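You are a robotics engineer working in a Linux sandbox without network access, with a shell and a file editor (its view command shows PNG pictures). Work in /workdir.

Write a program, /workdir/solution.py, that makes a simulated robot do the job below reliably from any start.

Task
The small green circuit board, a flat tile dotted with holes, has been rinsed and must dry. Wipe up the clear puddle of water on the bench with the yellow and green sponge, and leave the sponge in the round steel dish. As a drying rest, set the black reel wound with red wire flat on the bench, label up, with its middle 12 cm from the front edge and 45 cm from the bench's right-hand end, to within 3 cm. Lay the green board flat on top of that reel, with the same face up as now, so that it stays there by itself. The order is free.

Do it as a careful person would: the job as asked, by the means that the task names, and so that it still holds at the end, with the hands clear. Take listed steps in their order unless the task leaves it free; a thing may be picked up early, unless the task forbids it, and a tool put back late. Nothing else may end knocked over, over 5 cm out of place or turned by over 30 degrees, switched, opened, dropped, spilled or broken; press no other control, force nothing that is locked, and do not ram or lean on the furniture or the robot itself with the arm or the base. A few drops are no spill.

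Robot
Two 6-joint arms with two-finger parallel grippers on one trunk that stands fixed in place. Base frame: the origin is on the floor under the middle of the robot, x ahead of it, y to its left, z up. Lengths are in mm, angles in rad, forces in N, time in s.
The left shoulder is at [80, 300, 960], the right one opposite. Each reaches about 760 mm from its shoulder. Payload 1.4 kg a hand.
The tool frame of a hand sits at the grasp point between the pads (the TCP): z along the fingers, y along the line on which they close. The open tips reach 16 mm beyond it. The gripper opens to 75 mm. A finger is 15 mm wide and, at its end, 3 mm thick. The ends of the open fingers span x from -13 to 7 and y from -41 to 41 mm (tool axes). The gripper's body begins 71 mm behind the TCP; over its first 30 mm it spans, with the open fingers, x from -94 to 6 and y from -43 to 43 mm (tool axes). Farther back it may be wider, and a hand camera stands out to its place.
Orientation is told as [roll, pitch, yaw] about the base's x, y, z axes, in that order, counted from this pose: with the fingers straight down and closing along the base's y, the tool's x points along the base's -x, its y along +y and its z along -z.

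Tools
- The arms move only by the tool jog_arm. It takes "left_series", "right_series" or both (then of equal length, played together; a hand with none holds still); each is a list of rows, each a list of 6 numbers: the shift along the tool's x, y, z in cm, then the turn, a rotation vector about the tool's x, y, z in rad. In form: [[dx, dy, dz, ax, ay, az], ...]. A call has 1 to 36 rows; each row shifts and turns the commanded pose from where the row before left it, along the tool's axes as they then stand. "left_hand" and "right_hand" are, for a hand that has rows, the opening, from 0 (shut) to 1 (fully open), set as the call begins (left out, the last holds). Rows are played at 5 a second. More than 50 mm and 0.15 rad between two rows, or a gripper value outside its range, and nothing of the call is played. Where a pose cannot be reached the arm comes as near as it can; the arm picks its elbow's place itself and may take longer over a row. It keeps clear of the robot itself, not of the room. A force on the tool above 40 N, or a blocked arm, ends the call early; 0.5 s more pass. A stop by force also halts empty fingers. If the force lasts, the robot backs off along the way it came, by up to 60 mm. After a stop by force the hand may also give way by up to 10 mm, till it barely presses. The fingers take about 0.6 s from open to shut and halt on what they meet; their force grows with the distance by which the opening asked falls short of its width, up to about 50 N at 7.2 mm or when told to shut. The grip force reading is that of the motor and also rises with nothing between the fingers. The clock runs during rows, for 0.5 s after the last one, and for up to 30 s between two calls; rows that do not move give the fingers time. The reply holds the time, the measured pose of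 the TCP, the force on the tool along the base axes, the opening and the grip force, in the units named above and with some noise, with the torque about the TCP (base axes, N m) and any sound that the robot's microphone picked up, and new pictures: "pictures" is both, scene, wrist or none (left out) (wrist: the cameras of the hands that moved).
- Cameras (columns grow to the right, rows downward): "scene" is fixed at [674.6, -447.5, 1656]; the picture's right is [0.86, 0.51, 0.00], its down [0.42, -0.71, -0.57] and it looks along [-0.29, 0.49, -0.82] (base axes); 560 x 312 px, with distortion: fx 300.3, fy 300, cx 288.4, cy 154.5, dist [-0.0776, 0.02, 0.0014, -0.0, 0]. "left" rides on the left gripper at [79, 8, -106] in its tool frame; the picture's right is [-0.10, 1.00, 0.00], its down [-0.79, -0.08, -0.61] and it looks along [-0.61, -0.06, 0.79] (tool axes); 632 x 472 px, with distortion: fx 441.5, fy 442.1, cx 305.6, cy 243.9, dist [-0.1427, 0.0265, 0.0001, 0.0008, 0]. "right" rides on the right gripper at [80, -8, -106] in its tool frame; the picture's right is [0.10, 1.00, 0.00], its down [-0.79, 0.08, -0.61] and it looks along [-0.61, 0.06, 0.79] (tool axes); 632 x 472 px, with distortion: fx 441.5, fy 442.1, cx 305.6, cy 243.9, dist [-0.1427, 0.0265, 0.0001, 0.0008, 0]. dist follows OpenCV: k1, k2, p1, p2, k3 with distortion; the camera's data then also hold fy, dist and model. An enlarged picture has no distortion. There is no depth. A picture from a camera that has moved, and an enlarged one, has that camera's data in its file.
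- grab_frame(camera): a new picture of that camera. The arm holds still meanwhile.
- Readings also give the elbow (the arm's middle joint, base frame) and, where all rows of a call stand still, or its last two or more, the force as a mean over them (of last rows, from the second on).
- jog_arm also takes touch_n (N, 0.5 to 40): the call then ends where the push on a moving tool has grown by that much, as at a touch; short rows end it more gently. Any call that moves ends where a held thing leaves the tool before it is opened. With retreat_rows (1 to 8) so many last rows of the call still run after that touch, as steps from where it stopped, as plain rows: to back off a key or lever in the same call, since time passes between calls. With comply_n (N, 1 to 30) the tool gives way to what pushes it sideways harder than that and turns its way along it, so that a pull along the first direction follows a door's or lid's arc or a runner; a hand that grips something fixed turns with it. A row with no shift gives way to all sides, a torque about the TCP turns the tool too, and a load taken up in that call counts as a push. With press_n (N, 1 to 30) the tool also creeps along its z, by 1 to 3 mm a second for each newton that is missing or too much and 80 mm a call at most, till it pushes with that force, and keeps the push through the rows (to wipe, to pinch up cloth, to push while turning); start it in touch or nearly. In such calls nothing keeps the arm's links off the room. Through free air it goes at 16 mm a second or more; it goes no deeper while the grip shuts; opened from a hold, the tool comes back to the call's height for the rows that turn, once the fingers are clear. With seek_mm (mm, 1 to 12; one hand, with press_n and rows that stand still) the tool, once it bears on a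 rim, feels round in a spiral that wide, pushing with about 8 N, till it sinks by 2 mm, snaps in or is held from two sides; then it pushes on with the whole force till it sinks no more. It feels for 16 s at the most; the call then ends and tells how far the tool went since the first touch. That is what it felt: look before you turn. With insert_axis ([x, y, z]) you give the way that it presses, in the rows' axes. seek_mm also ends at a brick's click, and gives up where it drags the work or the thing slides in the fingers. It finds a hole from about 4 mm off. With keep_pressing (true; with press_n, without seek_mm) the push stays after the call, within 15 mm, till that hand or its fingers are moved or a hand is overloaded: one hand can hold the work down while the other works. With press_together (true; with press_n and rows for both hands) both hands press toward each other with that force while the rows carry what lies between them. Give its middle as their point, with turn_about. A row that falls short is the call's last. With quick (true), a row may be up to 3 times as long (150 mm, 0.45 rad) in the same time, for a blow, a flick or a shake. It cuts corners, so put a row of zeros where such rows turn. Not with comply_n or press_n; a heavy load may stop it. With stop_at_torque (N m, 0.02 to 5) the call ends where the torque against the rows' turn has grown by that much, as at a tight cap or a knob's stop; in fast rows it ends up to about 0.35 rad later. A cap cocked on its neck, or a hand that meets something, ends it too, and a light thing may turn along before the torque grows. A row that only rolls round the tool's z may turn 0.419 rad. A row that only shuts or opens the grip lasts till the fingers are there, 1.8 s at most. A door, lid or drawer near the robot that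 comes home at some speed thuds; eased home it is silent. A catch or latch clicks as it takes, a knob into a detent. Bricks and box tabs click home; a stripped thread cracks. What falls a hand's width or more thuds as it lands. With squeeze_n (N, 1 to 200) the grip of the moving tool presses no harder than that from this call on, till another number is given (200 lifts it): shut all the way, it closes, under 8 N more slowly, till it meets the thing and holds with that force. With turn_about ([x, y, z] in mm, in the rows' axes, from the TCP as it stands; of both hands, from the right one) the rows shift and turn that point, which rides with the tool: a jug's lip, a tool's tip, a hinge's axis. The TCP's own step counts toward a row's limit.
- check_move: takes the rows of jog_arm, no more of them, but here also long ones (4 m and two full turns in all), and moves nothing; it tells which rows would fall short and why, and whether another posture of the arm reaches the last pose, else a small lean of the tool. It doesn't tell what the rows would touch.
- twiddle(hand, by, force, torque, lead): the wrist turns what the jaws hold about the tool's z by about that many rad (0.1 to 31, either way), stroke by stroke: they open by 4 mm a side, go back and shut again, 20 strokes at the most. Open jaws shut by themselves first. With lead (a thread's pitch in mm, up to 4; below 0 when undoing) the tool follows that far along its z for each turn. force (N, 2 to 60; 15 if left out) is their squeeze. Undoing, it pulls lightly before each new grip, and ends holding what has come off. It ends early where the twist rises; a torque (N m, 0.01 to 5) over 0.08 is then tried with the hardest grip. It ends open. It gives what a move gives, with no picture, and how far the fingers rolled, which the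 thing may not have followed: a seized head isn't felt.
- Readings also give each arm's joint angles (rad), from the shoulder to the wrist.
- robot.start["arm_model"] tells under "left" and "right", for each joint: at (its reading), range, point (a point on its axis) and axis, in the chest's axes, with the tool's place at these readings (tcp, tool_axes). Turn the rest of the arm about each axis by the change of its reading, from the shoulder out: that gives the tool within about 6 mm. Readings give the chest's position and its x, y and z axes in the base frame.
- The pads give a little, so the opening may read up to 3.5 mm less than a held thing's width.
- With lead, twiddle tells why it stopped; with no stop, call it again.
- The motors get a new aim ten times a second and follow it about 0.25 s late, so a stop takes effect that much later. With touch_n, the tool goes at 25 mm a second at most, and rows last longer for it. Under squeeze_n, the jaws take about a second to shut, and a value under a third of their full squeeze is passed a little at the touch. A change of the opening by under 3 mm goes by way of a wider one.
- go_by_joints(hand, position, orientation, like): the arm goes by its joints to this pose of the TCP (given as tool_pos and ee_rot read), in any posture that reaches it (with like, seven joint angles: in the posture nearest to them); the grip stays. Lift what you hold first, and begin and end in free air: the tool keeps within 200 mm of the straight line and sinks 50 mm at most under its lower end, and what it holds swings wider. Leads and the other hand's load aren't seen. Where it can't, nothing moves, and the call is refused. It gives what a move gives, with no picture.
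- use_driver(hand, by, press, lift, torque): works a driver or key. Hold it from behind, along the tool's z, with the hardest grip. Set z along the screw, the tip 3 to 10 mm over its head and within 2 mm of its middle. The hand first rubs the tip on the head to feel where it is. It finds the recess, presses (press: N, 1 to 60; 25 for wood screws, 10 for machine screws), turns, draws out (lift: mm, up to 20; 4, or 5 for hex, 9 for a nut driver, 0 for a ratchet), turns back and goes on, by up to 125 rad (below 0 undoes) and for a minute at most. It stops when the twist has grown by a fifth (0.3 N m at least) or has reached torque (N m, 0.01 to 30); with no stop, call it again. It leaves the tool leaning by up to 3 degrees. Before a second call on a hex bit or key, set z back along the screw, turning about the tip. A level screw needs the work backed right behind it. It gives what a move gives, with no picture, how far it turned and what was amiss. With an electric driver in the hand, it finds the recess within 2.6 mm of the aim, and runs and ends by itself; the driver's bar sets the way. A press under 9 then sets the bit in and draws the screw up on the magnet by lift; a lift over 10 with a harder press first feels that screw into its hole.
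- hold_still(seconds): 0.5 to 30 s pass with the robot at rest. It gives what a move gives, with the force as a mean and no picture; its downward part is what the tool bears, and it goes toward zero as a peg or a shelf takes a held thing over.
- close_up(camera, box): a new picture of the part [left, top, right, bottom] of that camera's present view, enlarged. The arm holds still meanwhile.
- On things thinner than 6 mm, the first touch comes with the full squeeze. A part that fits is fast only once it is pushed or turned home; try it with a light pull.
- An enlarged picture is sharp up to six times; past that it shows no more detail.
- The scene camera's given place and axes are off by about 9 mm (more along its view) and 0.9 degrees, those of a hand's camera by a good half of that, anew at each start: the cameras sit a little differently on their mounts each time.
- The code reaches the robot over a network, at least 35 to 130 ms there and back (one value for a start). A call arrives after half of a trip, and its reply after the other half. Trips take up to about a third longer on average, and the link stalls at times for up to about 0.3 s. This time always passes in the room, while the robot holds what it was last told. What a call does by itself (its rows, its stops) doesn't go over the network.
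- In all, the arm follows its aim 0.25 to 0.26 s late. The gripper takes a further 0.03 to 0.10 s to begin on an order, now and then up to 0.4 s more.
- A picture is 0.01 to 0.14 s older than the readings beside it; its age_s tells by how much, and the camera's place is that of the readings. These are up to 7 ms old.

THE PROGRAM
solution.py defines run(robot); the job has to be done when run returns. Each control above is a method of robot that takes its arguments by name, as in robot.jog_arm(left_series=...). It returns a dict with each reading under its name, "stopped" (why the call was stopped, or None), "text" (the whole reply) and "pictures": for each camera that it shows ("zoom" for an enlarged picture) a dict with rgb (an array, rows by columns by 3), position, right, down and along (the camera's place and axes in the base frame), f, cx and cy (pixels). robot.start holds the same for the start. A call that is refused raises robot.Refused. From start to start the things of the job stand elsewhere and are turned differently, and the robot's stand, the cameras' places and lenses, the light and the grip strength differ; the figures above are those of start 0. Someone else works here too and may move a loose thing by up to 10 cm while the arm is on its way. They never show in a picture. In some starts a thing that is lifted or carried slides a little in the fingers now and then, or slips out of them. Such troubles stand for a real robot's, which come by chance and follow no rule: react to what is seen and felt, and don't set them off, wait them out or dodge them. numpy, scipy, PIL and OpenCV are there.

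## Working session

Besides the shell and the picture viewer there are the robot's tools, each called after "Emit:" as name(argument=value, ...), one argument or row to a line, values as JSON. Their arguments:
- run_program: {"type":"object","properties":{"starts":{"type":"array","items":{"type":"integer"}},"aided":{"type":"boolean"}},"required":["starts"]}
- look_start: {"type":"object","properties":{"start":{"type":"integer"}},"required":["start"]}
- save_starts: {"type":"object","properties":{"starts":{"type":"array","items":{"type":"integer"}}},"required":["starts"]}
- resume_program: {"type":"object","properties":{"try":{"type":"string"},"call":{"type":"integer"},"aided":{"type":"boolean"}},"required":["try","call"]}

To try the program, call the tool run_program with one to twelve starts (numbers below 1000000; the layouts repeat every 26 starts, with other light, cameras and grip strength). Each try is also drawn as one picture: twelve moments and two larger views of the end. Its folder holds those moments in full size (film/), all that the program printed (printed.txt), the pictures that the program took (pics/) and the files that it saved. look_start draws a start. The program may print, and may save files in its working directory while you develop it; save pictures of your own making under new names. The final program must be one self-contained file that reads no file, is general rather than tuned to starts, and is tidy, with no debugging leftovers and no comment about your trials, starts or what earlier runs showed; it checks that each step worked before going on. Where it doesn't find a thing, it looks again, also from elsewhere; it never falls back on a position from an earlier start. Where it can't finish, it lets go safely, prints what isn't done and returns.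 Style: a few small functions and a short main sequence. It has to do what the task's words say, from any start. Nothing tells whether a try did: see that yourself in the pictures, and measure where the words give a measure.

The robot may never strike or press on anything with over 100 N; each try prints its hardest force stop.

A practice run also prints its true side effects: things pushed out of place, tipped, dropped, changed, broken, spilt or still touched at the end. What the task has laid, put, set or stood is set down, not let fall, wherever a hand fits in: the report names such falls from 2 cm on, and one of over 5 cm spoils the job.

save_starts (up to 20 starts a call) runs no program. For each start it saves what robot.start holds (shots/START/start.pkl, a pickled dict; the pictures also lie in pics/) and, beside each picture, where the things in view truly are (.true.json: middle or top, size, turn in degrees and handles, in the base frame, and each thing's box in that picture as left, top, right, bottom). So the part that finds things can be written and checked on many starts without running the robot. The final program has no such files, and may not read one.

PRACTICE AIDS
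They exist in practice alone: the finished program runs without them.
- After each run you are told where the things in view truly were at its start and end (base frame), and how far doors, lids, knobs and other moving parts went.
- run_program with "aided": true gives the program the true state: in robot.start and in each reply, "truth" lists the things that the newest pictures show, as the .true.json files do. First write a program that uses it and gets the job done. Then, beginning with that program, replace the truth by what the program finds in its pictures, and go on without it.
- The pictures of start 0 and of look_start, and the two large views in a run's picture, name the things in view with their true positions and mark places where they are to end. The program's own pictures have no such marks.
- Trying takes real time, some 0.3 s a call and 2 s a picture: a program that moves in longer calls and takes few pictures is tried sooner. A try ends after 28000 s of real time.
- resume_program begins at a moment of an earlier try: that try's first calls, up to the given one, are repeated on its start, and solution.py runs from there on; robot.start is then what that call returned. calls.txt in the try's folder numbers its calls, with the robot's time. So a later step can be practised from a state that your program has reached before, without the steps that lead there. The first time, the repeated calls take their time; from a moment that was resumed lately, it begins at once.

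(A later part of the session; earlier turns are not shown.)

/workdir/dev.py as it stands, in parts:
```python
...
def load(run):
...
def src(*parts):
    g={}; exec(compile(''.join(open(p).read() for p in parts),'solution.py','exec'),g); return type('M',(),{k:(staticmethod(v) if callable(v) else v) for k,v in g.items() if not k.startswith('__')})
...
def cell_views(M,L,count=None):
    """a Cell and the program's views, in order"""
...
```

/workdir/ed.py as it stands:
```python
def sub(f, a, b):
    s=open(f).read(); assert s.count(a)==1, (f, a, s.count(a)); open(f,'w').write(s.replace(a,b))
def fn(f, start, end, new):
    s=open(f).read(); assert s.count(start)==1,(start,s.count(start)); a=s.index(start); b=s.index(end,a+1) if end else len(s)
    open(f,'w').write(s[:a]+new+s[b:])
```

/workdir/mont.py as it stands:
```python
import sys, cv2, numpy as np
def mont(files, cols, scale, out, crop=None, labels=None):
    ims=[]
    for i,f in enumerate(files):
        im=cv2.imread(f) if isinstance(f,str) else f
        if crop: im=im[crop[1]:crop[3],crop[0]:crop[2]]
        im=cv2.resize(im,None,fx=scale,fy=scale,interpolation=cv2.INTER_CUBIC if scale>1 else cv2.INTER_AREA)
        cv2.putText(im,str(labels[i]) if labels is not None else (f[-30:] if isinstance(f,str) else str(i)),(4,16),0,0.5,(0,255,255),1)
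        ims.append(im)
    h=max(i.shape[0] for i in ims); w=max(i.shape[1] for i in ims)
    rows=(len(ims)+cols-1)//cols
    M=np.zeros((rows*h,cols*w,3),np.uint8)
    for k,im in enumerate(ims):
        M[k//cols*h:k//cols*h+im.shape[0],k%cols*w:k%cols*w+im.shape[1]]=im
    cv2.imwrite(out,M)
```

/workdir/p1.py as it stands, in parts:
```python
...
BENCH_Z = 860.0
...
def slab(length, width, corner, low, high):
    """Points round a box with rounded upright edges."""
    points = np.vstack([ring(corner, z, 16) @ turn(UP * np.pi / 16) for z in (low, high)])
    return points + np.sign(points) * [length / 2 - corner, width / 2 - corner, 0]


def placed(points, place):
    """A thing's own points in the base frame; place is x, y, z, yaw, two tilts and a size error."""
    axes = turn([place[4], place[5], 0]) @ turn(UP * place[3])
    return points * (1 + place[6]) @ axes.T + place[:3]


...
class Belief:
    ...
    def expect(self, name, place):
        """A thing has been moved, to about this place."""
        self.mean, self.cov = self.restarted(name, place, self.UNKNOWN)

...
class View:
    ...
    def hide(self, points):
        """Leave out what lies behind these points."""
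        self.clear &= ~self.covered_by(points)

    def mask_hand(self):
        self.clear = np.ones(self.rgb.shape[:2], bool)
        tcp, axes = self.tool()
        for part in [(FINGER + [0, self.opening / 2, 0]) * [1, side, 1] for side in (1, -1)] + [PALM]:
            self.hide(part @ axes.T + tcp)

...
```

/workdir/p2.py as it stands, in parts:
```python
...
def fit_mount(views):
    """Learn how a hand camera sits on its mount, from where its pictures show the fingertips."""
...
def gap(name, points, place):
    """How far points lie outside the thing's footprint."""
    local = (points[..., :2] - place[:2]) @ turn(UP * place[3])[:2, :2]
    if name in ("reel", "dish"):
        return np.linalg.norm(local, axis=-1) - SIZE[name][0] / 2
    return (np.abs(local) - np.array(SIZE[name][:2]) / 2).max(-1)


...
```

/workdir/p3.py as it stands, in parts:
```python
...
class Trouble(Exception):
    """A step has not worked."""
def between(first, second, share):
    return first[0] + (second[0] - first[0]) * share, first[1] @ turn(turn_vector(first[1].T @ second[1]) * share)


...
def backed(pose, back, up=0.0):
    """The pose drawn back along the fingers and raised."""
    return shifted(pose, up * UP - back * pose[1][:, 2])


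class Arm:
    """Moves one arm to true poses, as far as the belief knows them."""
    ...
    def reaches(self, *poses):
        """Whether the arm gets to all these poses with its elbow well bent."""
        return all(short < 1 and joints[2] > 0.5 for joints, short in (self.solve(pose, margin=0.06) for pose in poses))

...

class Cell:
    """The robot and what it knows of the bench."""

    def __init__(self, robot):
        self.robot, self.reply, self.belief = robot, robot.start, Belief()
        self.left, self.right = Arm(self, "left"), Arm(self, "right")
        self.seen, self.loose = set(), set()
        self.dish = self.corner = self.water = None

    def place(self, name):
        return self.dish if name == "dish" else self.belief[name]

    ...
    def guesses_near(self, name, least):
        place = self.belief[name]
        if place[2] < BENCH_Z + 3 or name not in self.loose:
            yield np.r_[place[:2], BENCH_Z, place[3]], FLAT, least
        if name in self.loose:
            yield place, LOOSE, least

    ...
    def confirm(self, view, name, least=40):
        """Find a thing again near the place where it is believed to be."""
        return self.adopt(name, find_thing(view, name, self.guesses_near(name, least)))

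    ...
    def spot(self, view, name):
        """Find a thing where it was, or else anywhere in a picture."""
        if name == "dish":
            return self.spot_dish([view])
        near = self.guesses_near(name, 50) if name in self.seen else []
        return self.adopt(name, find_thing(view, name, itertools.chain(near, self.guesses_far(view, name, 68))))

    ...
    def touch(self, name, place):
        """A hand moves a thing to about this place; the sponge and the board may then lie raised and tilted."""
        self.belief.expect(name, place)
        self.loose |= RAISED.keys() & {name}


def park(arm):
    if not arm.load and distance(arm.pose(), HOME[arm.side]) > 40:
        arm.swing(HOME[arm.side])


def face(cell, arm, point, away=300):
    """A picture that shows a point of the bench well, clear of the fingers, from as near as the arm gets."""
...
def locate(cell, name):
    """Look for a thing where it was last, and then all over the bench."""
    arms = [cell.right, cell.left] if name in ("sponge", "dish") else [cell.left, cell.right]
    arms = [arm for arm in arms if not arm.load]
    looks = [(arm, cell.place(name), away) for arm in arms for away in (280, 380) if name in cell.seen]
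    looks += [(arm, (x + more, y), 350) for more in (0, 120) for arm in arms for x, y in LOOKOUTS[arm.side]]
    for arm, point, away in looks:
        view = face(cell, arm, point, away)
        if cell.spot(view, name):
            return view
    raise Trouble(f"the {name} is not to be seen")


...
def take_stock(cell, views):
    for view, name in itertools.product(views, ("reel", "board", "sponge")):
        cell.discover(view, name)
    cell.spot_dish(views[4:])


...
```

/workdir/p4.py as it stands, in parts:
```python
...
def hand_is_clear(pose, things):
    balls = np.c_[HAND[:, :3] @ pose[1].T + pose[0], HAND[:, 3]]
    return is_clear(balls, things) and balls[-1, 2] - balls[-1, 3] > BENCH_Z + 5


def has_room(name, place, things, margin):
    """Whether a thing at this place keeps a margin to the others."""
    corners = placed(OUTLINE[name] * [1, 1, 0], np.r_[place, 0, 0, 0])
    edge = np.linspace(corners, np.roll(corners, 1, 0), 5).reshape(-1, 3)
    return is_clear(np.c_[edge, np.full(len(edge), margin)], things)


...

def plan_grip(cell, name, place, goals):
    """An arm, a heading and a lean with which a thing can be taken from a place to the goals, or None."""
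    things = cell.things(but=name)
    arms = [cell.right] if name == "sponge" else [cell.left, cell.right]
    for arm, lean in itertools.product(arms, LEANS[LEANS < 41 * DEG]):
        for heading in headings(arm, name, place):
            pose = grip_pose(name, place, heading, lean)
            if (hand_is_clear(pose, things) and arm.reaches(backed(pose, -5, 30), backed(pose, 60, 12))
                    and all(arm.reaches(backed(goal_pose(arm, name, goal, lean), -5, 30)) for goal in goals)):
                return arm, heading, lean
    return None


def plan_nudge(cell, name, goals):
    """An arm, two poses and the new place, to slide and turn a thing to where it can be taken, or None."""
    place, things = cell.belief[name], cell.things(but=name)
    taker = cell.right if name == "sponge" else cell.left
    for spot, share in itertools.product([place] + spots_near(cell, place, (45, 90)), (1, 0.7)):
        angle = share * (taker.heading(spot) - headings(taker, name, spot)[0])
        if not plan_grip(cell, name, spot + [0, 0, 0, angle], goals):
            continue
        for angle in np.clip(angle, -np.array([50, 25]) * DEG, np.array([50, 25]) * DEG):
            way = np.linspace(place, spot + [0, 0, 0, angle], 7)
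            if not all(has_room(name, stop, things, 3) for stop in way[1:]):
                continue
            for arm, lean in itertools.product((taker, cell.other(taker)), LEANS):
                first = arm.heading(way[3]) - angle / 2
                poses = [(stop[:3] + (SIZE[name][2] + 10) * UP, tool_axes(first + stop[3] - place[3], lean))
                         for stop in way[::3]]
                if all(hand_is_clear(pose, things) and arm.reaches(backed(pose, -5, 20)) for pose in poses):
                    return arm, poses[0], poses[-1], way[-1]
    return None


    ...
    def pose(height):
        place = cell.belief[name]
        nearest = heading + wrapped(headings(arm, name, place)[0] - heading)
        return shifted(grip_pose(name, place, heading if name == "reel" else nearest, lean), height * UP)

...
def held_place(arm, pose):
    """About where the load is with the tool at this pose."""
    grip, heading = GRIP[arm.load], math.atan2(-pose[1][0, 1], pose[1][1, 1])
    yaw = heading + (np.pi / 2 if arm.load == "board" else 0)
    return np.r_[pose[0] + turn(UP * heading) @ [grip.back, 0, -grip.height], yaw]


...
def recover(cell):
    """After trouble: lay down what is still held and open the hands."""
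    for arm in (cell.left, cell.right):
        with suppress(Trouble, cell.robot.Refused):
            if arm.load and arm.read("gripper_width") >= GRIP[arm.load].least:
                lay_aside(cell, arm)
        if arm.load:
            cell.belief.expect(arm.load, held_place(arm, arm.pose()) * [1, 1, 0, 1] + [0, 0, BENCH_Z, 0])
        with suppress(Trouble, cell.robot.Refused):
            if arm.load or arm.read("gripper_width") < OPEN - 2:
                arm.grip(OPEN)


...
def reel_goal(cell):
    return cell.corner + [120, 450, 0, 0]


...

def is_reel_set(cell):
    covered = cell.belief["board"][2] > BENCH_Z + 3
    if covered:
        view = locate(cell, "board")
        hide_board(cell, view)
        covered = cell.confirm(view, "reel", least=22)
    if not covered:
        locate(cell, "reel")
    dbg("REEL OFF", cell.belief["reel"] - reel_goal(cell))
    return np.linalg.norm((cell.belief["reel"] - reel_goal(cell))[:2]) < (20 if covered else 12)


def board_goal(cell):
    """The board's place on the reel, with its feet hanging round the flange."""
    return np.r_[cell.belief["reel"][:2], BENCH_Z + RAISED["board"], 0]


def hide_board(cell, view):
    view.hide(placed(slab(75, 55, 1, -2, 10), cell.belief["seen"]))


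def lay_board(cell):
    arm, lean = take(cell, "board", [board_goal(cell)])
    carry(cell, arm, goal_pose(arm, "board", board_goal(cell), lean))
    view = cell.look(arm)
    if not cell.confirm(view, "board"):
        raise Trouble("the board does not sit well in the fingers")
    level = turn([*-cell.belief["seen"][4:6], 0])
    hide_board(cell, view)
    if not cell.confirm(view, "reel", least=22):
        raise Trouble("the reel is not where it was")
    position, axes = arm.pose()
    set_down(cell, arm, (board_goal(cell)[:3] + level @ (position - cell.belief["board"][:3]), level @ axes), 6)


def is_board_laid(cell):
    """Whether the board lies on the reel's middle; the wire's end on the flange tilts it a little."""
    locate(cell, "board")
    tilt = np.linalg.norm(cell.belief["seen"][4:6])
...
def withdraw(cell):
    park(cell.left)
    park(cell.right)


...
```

View /workdir/runs/015_start116/film.png

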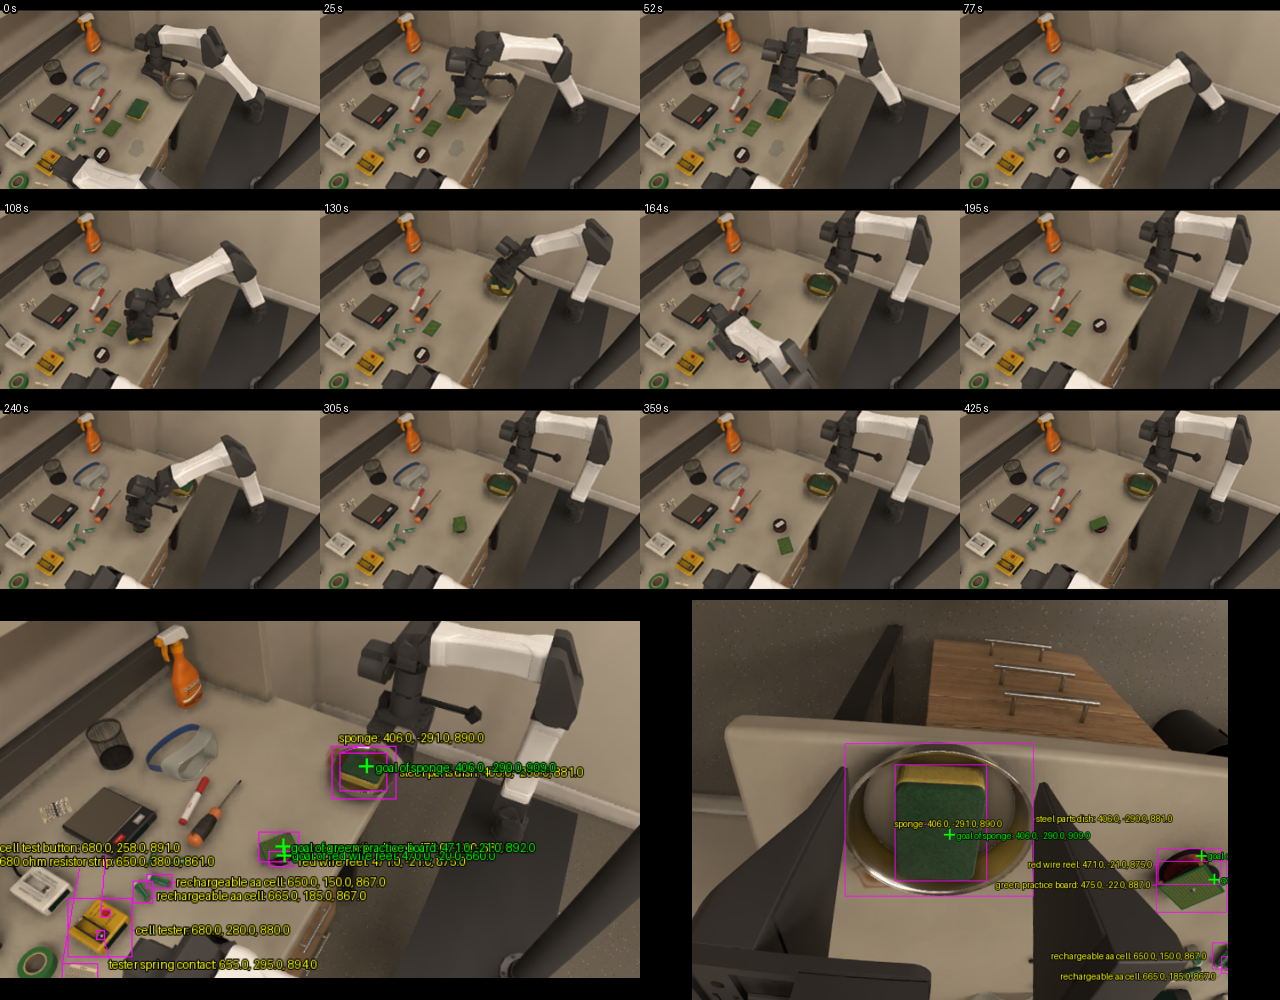

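```bash
cd /workdir && grep -v -E "share 0\.[0-7]" runs/015_start119/dbg.txt | awk '$1>=141' | grep -v -E "sponge|dish|DISH" | cut -c1-130 | head -100
```

```text
141    settle [1.1 0.6 3.2] [-0.2 -0.5  0.1] [ 6.1 -1.8 -0.2]
142    settle [0.9 0.1 2.4] [-0.2 -0.5  0.1] [ 6.5 -1.9  1. ]
143    settle [-0.3  0.6  3. ] [-0.  -0.1 -0.2] [-4.1  0.6 -2.2]
144    settle [1.3 0.2 6.1] [-0.1 -0.5 -0.3] [-7.2  1.8 -1. ]
145    settle [ 0.3 -1.3  0.6] [ 0.1 -0.4 -0.2] [ 3.7 -0.5  1.6]
145 AT board [ 0.36387206 -1.30689002  0.58388622] [ 3.7 -0.5  1.6]
146 grip 0 69.4 9.5
147    leg 0 45 [-1.2  1.4 -3.6]
148    settle [0.2 0.3 0.6] [-0.1 -0.1 -0.1] [ 8.8 -2.5  1.4]
149    leg 1 45 [ 1.5  1.8 -9.2]
150 TROUBLE stopped in row 5 (left hand): the held thing left the tool; the commanded pose is now the measured one
151 grip 75.0 75.1 0.1
158 reel left share 0.81 strain 3.7 vis 90 rms 0.09 [478.086  68.799 859.902   0.      0.001   0.001  -0.009]
158 spot reel [477.52  70.06 859.9    0.     0.     0.    -0.01]
158 REEL OFF [ 4.0572924  -2.02276554 -0.09565904  0.00000477]
160 board left share 1.00 strain 15.6 vis 90 rms 0.08 [514.953 100.545 875.99    1.416  -0.09    0.374  -0.001]
160 spot board [514.95 100.54 875.99   1.42  -0.09   0.37  -0.  ]
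160 ON REEL [37.17146274 30.66776589 -8.00994627] 22.05032533529008
160 TROUBLE the board lies where no hand can take it
166 board left share 1.00 strain 13.3 vis 90 rms 0.08 [514.851  97.843 875.607   1.41   -0.089   0.369  -0.   ]
166 spot board [515.03  99.51 875.22   1.42  -0.08   0.37  -0.  ]
166 reel left share 1.00 strain 2.3 vis 70 rms 0.09 [477.179  70.888 859.906   0.      0.001   0.     -0.008]
166 spot reel [477.61  70.19 859.88   0.     0.     0.    -0.01]
166 REEL OFF [ 4.14299923 -1.88771993 -0.1205117   0.00000622]
168 board left share 1.00 strain 13.1 vis 90 rms 0.08 [515.254  98.849 876.973   1.417  -0.096   0.366  -0.   ]
168 spot board [515.27  98.82 876.95   1.42  -0.1    0.37   0.  ]
168 ON REEL [37.43954932 28.68494392 -7.04542782] 21.650515318562302
168 PLAN board left -9 40
170 spot board None
172 board left share 1.00 strain 12.9 vis 90 rms 0.09 [516.21   99.255 877.627   1.419  -0.099   0.361   0.   ]
172 spot board [515.78  98.92 877.7    1.42  -0.1    0.36  -0.  ]
172 PLAN board left -9 40
174 spot board None
176 board left share 1.00 strain 12.6 vis 90 rms 0.09 [516.923  98.793 877.615   1.417  -0.1     0.355  -0.   ]
176 spot board [516.45  98.82 877.61   1.42  -0.1    0.36  -0.  ]
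176 PLAN board left -9 35
178 board left share 0.82 strain 12.5 vis 90 rms 0.06 [515.339  97.449 881.348   1.419  -0.095   0.348  -0.   ]
178 spot board [515.77  97.91 880.82   1.41  -0.09   0.35   0.  ]
179    settle [-3.7  0.5  6.1] [-0.1 -0.6  0.3] [-5.3  2.3 -1.3]
180    settle [ 2.1 -0.7  0.8] [-0.1 -0.5 -0.1] [-7.8  3.4 -1.7]
181 spot board None
181 MOVED board
181 PLAN board left -9 40
184 spot board None
186 board left share 1.00 strain 12.1 vis 90 rms 0.09 [517.707  98.169 879.398   1.412  -0.093   0.346  -0.   ]
186 spot board [516.58  97.98 879.35   1.41  -0.1    0.35  -0.  ]
186 PLAN board left -9 30
188 board left share 0.96 strain 11.8 vis 90 rms 0.07 [515.386  97.479 880.776   1.409  -0.091   0.344   0.   ]
188 spot board [515.79  97.73 880.45   1.41  -0.09   0.35   0.  ]
189    settle [-4.1 -1.9  6.7] [ 0.1 -0.   0.1] [-3.7  1.2 -0.4]
190    settle [ 2.7 -0.8  3.3] [-0.3 -0.9  0.4] [-6.1  2.9 -0.4]
191    settle [2.3 0.1 1.8] [-0.1 -0.5  0.1] [ 1.6 -1.   1.6]
192    settle [-1.3  1.6 -2.1] [ 0.1  0.5 -0.2] [-3.4  1.4 -0.1]
193 board left share 0.84 strain 11.8 vis 90 rms 0.06 [514.793  99.869 879.212   1.413  -0.086   0.345  -0.   ]
193 spot board [515.32  99.96 878.92   1.41  -0.08   0.35   0.  ]
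194    settle [ 0.9 -1.1 -1.3] [ 0.1 -0.  -0.3] [-1.  -0.6  0.6]
195    settle [ 1.4 -0.2 -1.3] [-0. -0.  0.] [ 0.4 -0.3  0.3]
196    settle [ 0.9 -0.2 -1.4] [-0.  -0.  -0.1] [ 3.  -1.7  1.4]
197    settle [ 0.8 -0.  -1.4] [ 0.1  0.1 -0. ] [ 3.8 -2.6  1.2]
198    settle [-2.4  0.8  1.7] [0.2 0.5 0. ] [ 2.1 -0.5  0.5]
199    settle [-1.2  0.5 -0.5] [ 0.  -0.   0.2] [ 0.5 -0.4  0.9]
199 AT board [-1.28414223  0.27028427 -0.51958161] [ 0.5 -0.4  0.9]
200 grip 0 68.3 9.6
201    leg 0 45 [ -1.7   0.9 -10. ]
202    settle [-0.6  0.6 -1.5] [-0.2  0.3 -0.1] [-0.8 -0.1 -4.3]
203    leg 1 45 [3.6 2.3 3.6]
204    leg 2 45 [-0.4 -0.9  2.6]
205 board left share 0.89 strain 20.7 vis 76 rms 0.03 [479.006  73.031 906.955   1.41    0.056   0.468  -0.   ]
205 spot board [479.01  73.03 906.95   1.41   0.06   0.47  -0.  ]
205 reel left share 1.00 strain 5.7 vis 61 rms 0.08 [478.786  67.77  860.237  -0.      0.001  -0.      0.01 ]
205 spot reel [478.26  69.12 860.24  -0.     0.    -0.     0.01]
206    settle [-2.  -1.7 -0.7] [-0.6  0.7 -0.3] [ 2.8 -2.9 -1.7]
207    settle [ 0.6 -1.   1.9] [ 0.  -0.2 -0.1] [ 3.  -1.6 -0.8]
208    settle [-0.1 -0.2  0.3] [-0.  -0.3 -0.2] [ 2.5 -1.7 -0.5]
209    settle [ 2.3 -1.1 10. ] [-0.4 -1.1 -0.1] [ 0.  -1.2  1.9]
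210    settle [ 2.  -0.4  5.6] [-0.4 -1.3  0.1] [-2.4  1.2  2. ]
211    settle [2.  0.1 3.4] [-0.3 -1.   0.2] [-1.5  0.7  3.4]
211 DOWN board [2.  0.1 2.4] [-1.5  0.7  3.4]
212 grip 75.0 75.1 0.0
220 board left share 0.82 strain 10.5 vis 90 rms 0.10 [490.585  52.981 860.181   1.084   0.     -0.002   0.003]
220 board left share 1.00 strain 0.4 vis 90 rms 0.09 [482.506  61.375 885.019   1.075   0.044   0.047   0.   ]
220 spot board [482.51  61.37 885.02   1.08   0.04   0.05   0.  ]
220 reel left share 1.00 strain 0.0 vis 42 rms 0.01 [479.909  68.928 859.996  -0.     -0.     -0.     -0.   ]
220 spot reel [478.57  69.17 860.01  -0.    -0.    -0.    -0.  ]
220 REEL OFF [ 5.10707081 -2.91153681  0.01289152 -0.00000367]
222 board left share 1.00 strain 0.4 vis 90 rms 0.08 [480.664  62.218 883.958   1.071   0.042   0.053  -0.   ]
222 spot board [480.8   62.15 883.82   1.07   0.04   0.05   0.  ]
222 ON REEL [ 2.19990761 -6.9920671  -0.18331681] 3.8574144735513096
```

```bash
cd /workdir && cat > pv.py <<'E'
from dev import *
import sys
L=load(sys.argv[1]); a,b=int(sys.argv[2]),int(sys.argv[3]); F=[(i,p['file']) for i,(n,k,r) in enumerate(L) for c,p in r['pictures'].items() if a<=i<=b and (len(sys.argv)<5 or c==sys.argv[4])]
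mont([f for i,f in F],4,0.5,'v/a.png',labels=[i for i,f in F])
E
python pv.py 015_start119 140 223 left
```

```text
(no output)
```

View /workdir/v/a.png

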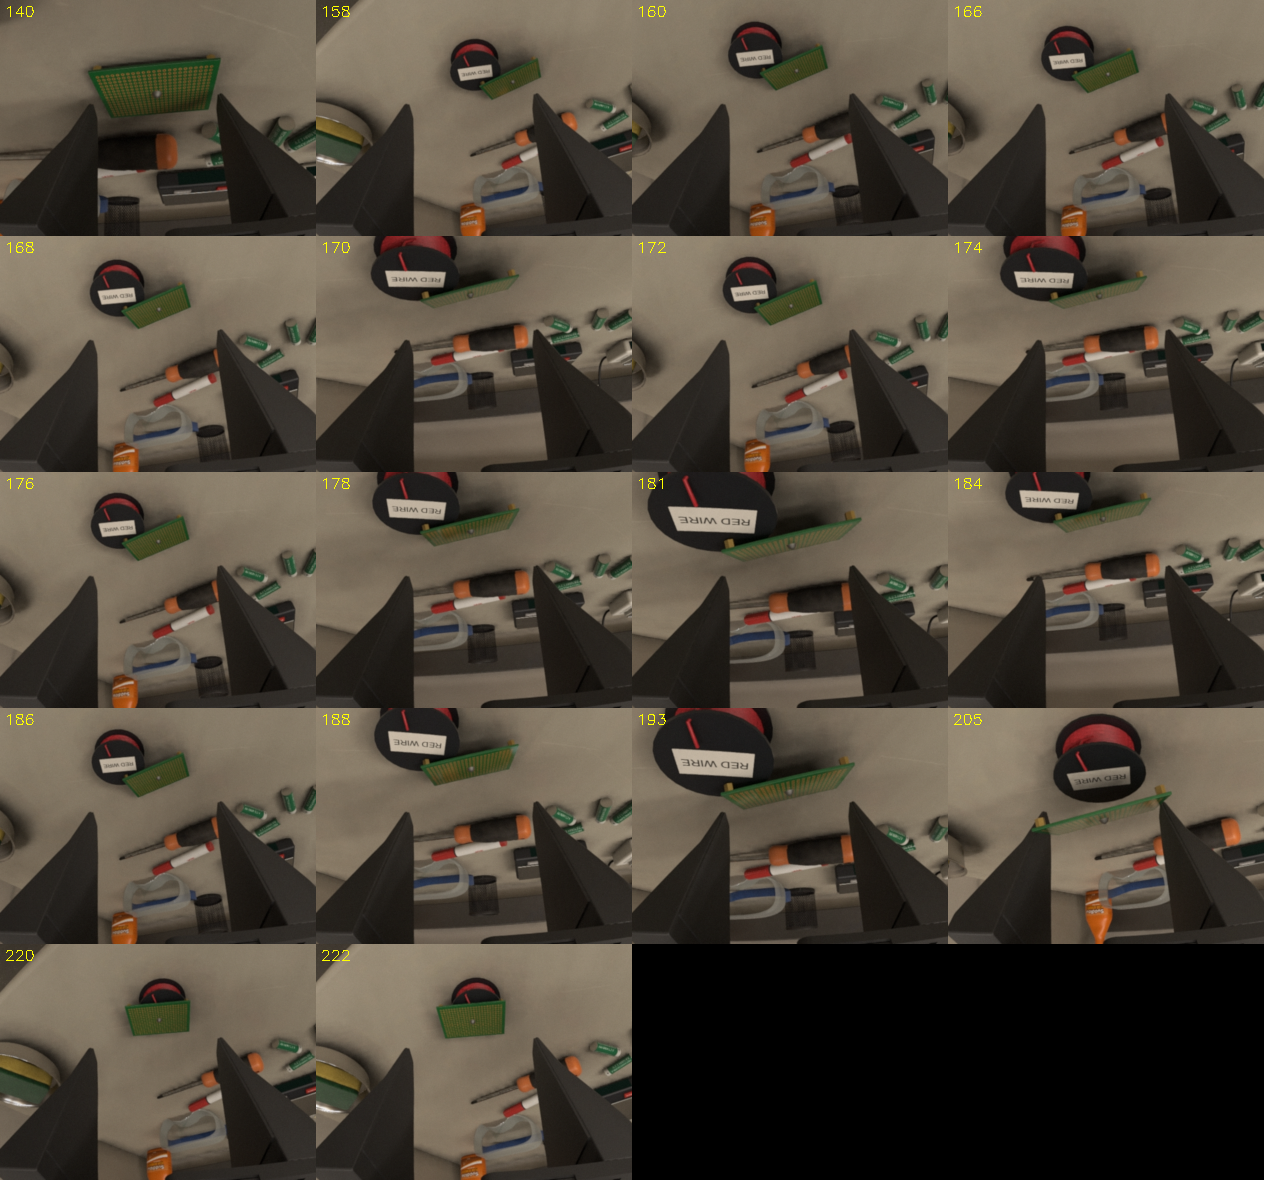

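```bash
cd /workdir && for s in 120 123 124; do echo == $s; grep -E "SURVEY|REEL OFF|DOWN reel|spot reel" runs/015_start$s/dbg.txt | awk '$1>60 || /SURVEY/' | cut -c1-100; done
cat > t14.py <<'E'
from dev import *
M=src('p1.py','p2.py','p3.py','p4.py')
builtins.dbg=lambda *a: None
L=load('015_start116'); cell,V=cell_views(M,L)
M.fit_mount(V[:4]); M.fit_mount(V[4:8])
for v in V: v.mask_hand()
M.take_stock(cell,V[:8])
cell.touch('board',[472,-21,884,2.15]); cell.belief.expect('reel',[472,-21,860,0])
for v in V:
    if 160<=v.i<=169:
        ok=cell.spot(v,'board'); M.hide_board(cell,v)
        builtins.dbg=print
        print(v.i,v.side,ok,cell.confirm(v,'reel',least=22))
        builtins.dbg=lambda *a: None
mont([v.file for v in V if 160<=v.i<=169],3,0.6,'v/a.png')
E
python t14.py
```

```text
== 120
25 SURVEY [ 352.01831719 -423.82267747  860.            0.        ] {'board': array([574.13507386,  
89 spot reel [535.62 209.46 859.95  -0.     0.     0.    -0.01]
89 REEL OFF [ 63.60311445 183.28586247  -0.05448425  -0.00000286]
91 spot reel [534.21 210.18 859.81  -0.     0.     0.    -0.  ]
95 spot reel [532.88 210.77 859.86  -0.    -0.     0.    -0.  ]
116 DOWN reel [ 9.1 -6.4  7.5] [-2.8  1.5 15.5]
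126 spot reel [487.19  15.62 860.05  -0.     0.     0.     0.  ]
126 REEL OFF [ 15.17352857 -10.55524362   0.0490667   -0.00000096]
128 spot reel [484.58  17.97 859.93   0.     0.     0.     0.01]
130 spot reel [483.07  18.94 859.94   0.    -0.     0.     0.  ]
143 DOWN reel [ 1.5 -1.1  2.9] [-1.6  1.5  0.2]
152 spot reel [476.59  24.54 860.01  -0.59  -0.     0.     0.  ]
152 REEL OFF [ 4.57241231 -1.63502444  0.00999726 -0.58662173]
173 spot reel [473.65  29.29 860.06  -0.59  -0.     0.     0.  ]
187 spot reel [473.48  29.44 859.97  -0.59  -0.    -0.     0.  ]
187 REEL OFF [ 1.45680467  3.26582536 -0.02899859 -0.58662738]
== 123
25 SURVEY [ 353.14323118 -424.6156847   860.            0.        ] {'board': array([576.79451033,  
86 spot reel [537.52 210.13 859.92  -0.     0.     0.    -0.01]
86 REEL OFF [ 64.37258814 184.74764086  -0.07629384  -0.00000316]
88 spot reel [535.75 210.27 859.71   0.     0.     0.    -0.01]
93 spot reel [534.49 210.53 859.8    0.     0.     0.    -0.  ]
109 DOWN reel [ 1.4 -1.7  2.7] [0.  1.5 2.5]
118 spot reel [483.35  18.53 860.06  -0.59  -0.     0.     0.01]
118 REEL OFF [10.20507904 -6.85647683  0.06125465 -0.58686088]
120 spot reel [481.5   21.3  859.98  -0.59   0.     0.     0.01]
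122 spot reel [479.41  22.65 859.88  -0.59   0.     0.     0.  ]
140 DOWN reel [ 0.5 -0.7  2.9] [-1.5  0.1  1. ]
149 spot reel [478.39  22.59 860.01  -0.59  -0.     0.     0.  ]
149 REEL OFF [ 5.2422302  -2.79254966  0.01361836 -0.58686338]
187 spot reel [475.18  27.49 860.02  -0.59  -0.     0.     0.  ]
203 spot reel [475.35  27.81 859.99  -0.59  -0.     0.     0.  ]
203 REEL OFF [ 2.20520692  2.42163924 -0.00661231 -0.58686681]
== 124
25 SURVEY [ 351.61936287 -425.44229881  860.            0.        ] {'board': array([574.6935052 ,  
90 spot reel [536.1  209.87 859.94  -0.     0.     0.    -0.01]
90 REEL OFF [ 64.47592614 185.31032252  -0.05885977  -0.00000321]
92 spot reel [536.3  209.97 859.98  -0.     0.     0.     0.  ]
96 spot reel [534.39 211.29 859.77  -0.     0.     0.    -0.  ]
114 DOWN reel [ 2.7 -2.4  2. ] [ 0.2 -0.6  2.1]
123 spot reel [482.17  15.5  860.04  -0.59   0.     0.     0.  ]
123 REEL OFF [10.54916657 -9.05809507  0.03654451 -0.58984485]
125 spot reel [479.35  17.99 859.92  -0.59   0.     0.     0.01]
127 spot reel [478.09  18.67 859.99  -0.59   0.     0.     0.  ]
142 DOWN reel [-0.1  0.1  1.1] [-1.9  1.3  1.5]
151 spot reel [473.21  20.99 860.01  -0.59  -0.     0.     0.  ]
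151 REEL OFF [ 1.5920404  -3.56370545  0.00576992 -0.58984152]
172 spot reel [468.76  27.62 859.98  -0.59  -0.    -0.     0.  ]
186 spot reel [468.48  27.76 859.97  -0.59  -0.    -0.    -0.  ]
186 REEL OFF [-3.13663053  3.19942427 -0.03288693 -0.5898404 ]
spot reel None
160 left True False
spot reel None
162 left True False
spot reel None
164 left True False
reel right share 1.00 strain 0.0 vis 36 rms 0.09 [473.615 -18.776 860.009  -0.     -0.      0.      0.001]
spot reel [473.61 -18.78 860.01  -0.    -0.     0.     0.  ]
167 right True True
reel right share 1.00 strain 0.0 vis 39 rms 0.00 [474.723 -17.895 860.004  -0.      0.      0.      0.   ]
spot reel [474.25 -18.43 860.09  -0.    -0.     0.    -0.  ]
169 right True True
```

View /workdir/v/a.png

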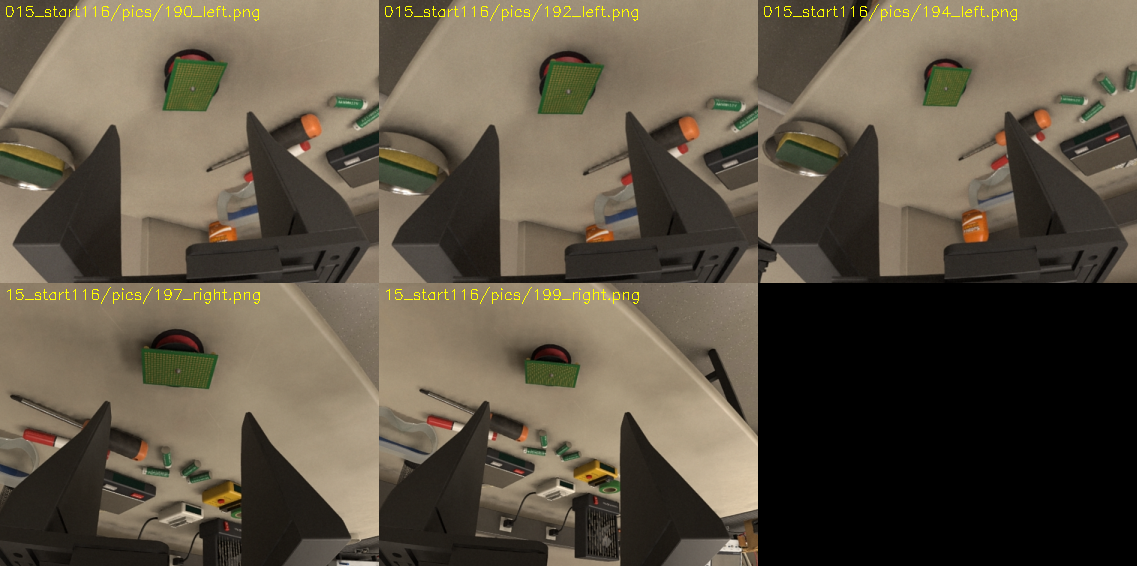

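```bash
cd /workdir && python - <<'E'
from ed import *
fn('p4.py','def is_reel_set','def board_goal','''def hide_board(cell, view):
    view.hide(placed(slab(75, 55, 1, -2, 10), cell.belief["seen"]))


def sees_reel_under_board(cell, arm):
    view = face(cell, arm, cell.belief["board"], 280)
    if not cell.spot(view, "board"):
        return False
    hide_board(cell, view)
    return cell.confirm(view, "reel", least=22)


def is_reel_set(cell):
    covered = is_raised(cell.belief["board"]) and any(sees_reel_under_board(cell, arm) for arm in cell.arms)
    if not covered:
        locate(cell, "reel")
    dbg("REEL OFF", cell.belief["reel"] - reel_goal(cell))
    return np.linalg.norm((cell.belief["reel"] - reel_goal(cell))[:2]) < (22 if covered else 16)


''')
sub('p4.py','''def hide_board(cell, view):
    view.hide(placed(slab(75, 55, 1, -2, 10), cell.belief["seen"]))


def lay_board''','def lay_board')
sub('p3.py','''        self.left, self.right = Arm(self, "left"), Arm(self, "right")
''','''        self.arms = self.left, self.right = Arm(self, "left"), Arm(self, "right")
''')
sub('p3.py','''        if place[2] < BENCH_Z + 3 or name not in self.loose:''','''        if not is_raised(place) or name not in self.loose:''')
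sub('p3.py','''class Cell:
''','''def is_raised(place):
    return place[2] > BENCH_Z + 3


class Cell:
''')
sub('p3.py','''    arms = [cell.right, cell.left] if name in ("sponge", "dish") else [cell.left, cell.right]
    arms = [arm for arm in arms if not arm.load]
''','''    arms = [arm for arm in (cell.arms[::-1] if name in ("sponge", "dish") else cell.arms) if not arm.load]
''')
sub('p4.py','''    arms = [cell.right] if name == "sponge" else [cell.left, cell.right]
''','''    arms = [cell.right] if name == "sponge" else cell.arms
''')
sub('p4.py','''    for arm in (cell.left, cell.right):
        with suppress''','''    for arm in cell.arms:
        with suppress''')
sub('p4.py','''    park(cell.left)
    park(cell.right)
''','''    for arm in cell.arms:
        park(arm)
''')
sub('p4.py','''def plan_grip(cell, name, place, goals):
    """An arm, a heading and a lean with which a thing can be taken from a place to the goals, or None."""
    things = cell.things(but=name)
''','''def leans_on_reel(cell, name, place):
    return name == "board" and is_raised(place) and gap("reel", place, cell.belief["reel"]) > -3


def plan_grip(cell, name, place, goals):
    """An arm, a heading and a lean with which a thing can be taken from a place to the goals, or None."""
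    if leans_on_reel(cell, name, place):
        return None
    things = cell.things(but=name)
''')
sub('p4.py','''    taker = cell.right if name == "sponge" else cell.left
''','''    in_the_way = {other: at for other, at in things.items() if other != "reel" or not leans_on_reel(cell, name, place)}
    taker = cell.right if name == "sponge" else cell.left
''')
sub('p4.py','''            if not all(has_room(name, stop, things, 3) for stop in way[1:]):
''','''            if not (has_room(name, way[-1], things, 3) and all(has_room(name, at, in_the_way, 3) for at in way[1:])):
''')
sub('p4.py','''                if all(hand_is_clear(pose, things) and arm.reaches(backed(pose, -5, 20)) for pose in poses):''','''                if all(hand_is_clear(pose, in_the_way) and arm.reaches(backed(pose, -5, 20)) for pose in poses):''')
E
cat > drop.py <<'E'


_run2 = run
def run(robot):
    rng = np.random.default_rng(int(abs(sum(robot.start["left_force"]) * 1e3 + sum(robot.start["right_tool_pos"]) * 10)) + SEED)
    when = {"sponge": int(rng.integers(*DROPS["sponge"])), "reel": int(rng.integers(*DROPS["reel"])), "board": int(rng.integers(*DROPS["board"]))}
    line = Arm.line
    def dropping(self, *poses, **k):
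        if self.load and "step" not in k:
            when[self.load] -= 1
            if when[self.load] == 0:
                share = rng.uniform(0.1, 1)
                line(self, between(self.pose(), poses[0], share))
                dbg("DROP", self.load, held_place(self, self.pose()).round())
                self.cell.reply = self.cell.robot.jog_arm(**{self.side + "_series": [[0.0] * 6] * 3, self.side + "_hand": 1.0})
                self.cell.reply = dict(self.cell.reply); self.cell.reply[self.side + "_gripper_width"] = 0.0
                raise Trouble("dropped on purpose")
        return line(self, *poses, **k)
    Arm.line = dropping
    _run2(robot)
E
cat > mkd.sh <<'E'
cd /workdir; (cat p1.py p2.py p3.py p4.py rec.py; echo "SEED=$1; DROPS=$2"; cat drop.py) > solution.py; python -c "import solution"
E
grep -c "leg " runs/015_start11[47]/dbg.txt; grep -E "leg |WIPED|DOWN" runs/015_start117/dbg.txt | awk '{printf "%s:%s%s ", $2,$3,($2=="leg"?"/"$4:"")}'; python t8.py | cut -c1-110 | grep -E "STUCK|None|\["'[-0-9]+\.'
```

```text
runs/015_start114/dbg.txt:28
runs/015_start117/dbg.txt:27
leg:0/24 leg:1/24 leg:2/24 leg:3/24 leg:4/24 leg:5/24 WIPED:[-6. leg:0/24 leg:1/24 WIPED:[27. leg:0/24 leg:1/24 leg:2/24 leg:3/24 leg:4/24 leg:0/24 leg:1/57 leg:2/57 leg:3/57 leg:4/57 DOWN:sponge leg:0/24 leg:1/24 leg:2/24 leg:3/24 leg:4/24 DOWN:reel leg:0/45 leg:1/45 leg:2/45 leg:3/45 DOWN:board 2 ('r', [-64.0, 64.0, 0.0, -25.0], 40) ('r', [0.0, 0.0, 0.0, -25.0], 35) ('r', 33, 30) [30, 40] ('l', -4, 20) 
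7 ('r', [0.0, 0.0, 0.0, -50.0], 20) ('r', 52, 20) [20, 20] ('l', -12, 20) ('l', 0, 20) 0.1
8 ('r', [0.0, 0.0, 0.0, 50.0], 20) ('r', 2, 20) [20, 25] ('l', -11, 20) ('l', 0, 25) 0.2
14 ('r', [0.0, 0.0, 0.0, -50.0], 30) ('r', 40, 25) [25, 25] ('l', -11, 20) ('l', 0, 25) 0.2
22 ('r', [0.0, 0.0, 0.0, 50.0], 30) ('r', 5, 30) [30, 40] ('l', -4, 20) ('l', 0, 35) 0.3
24 ('r', [0.0, 0.0, 0.0, 30.0], 35) ('r', 18, 30) [30, 35] ('l', -5, 20) ('l', 0, 20) 0.2
```

```bash
cd /workdir && sh mkd.sh 0 '{"sponge":(2,21),"reel":(2,6),"board":(2,5)}'
```

```text
(no output)
```

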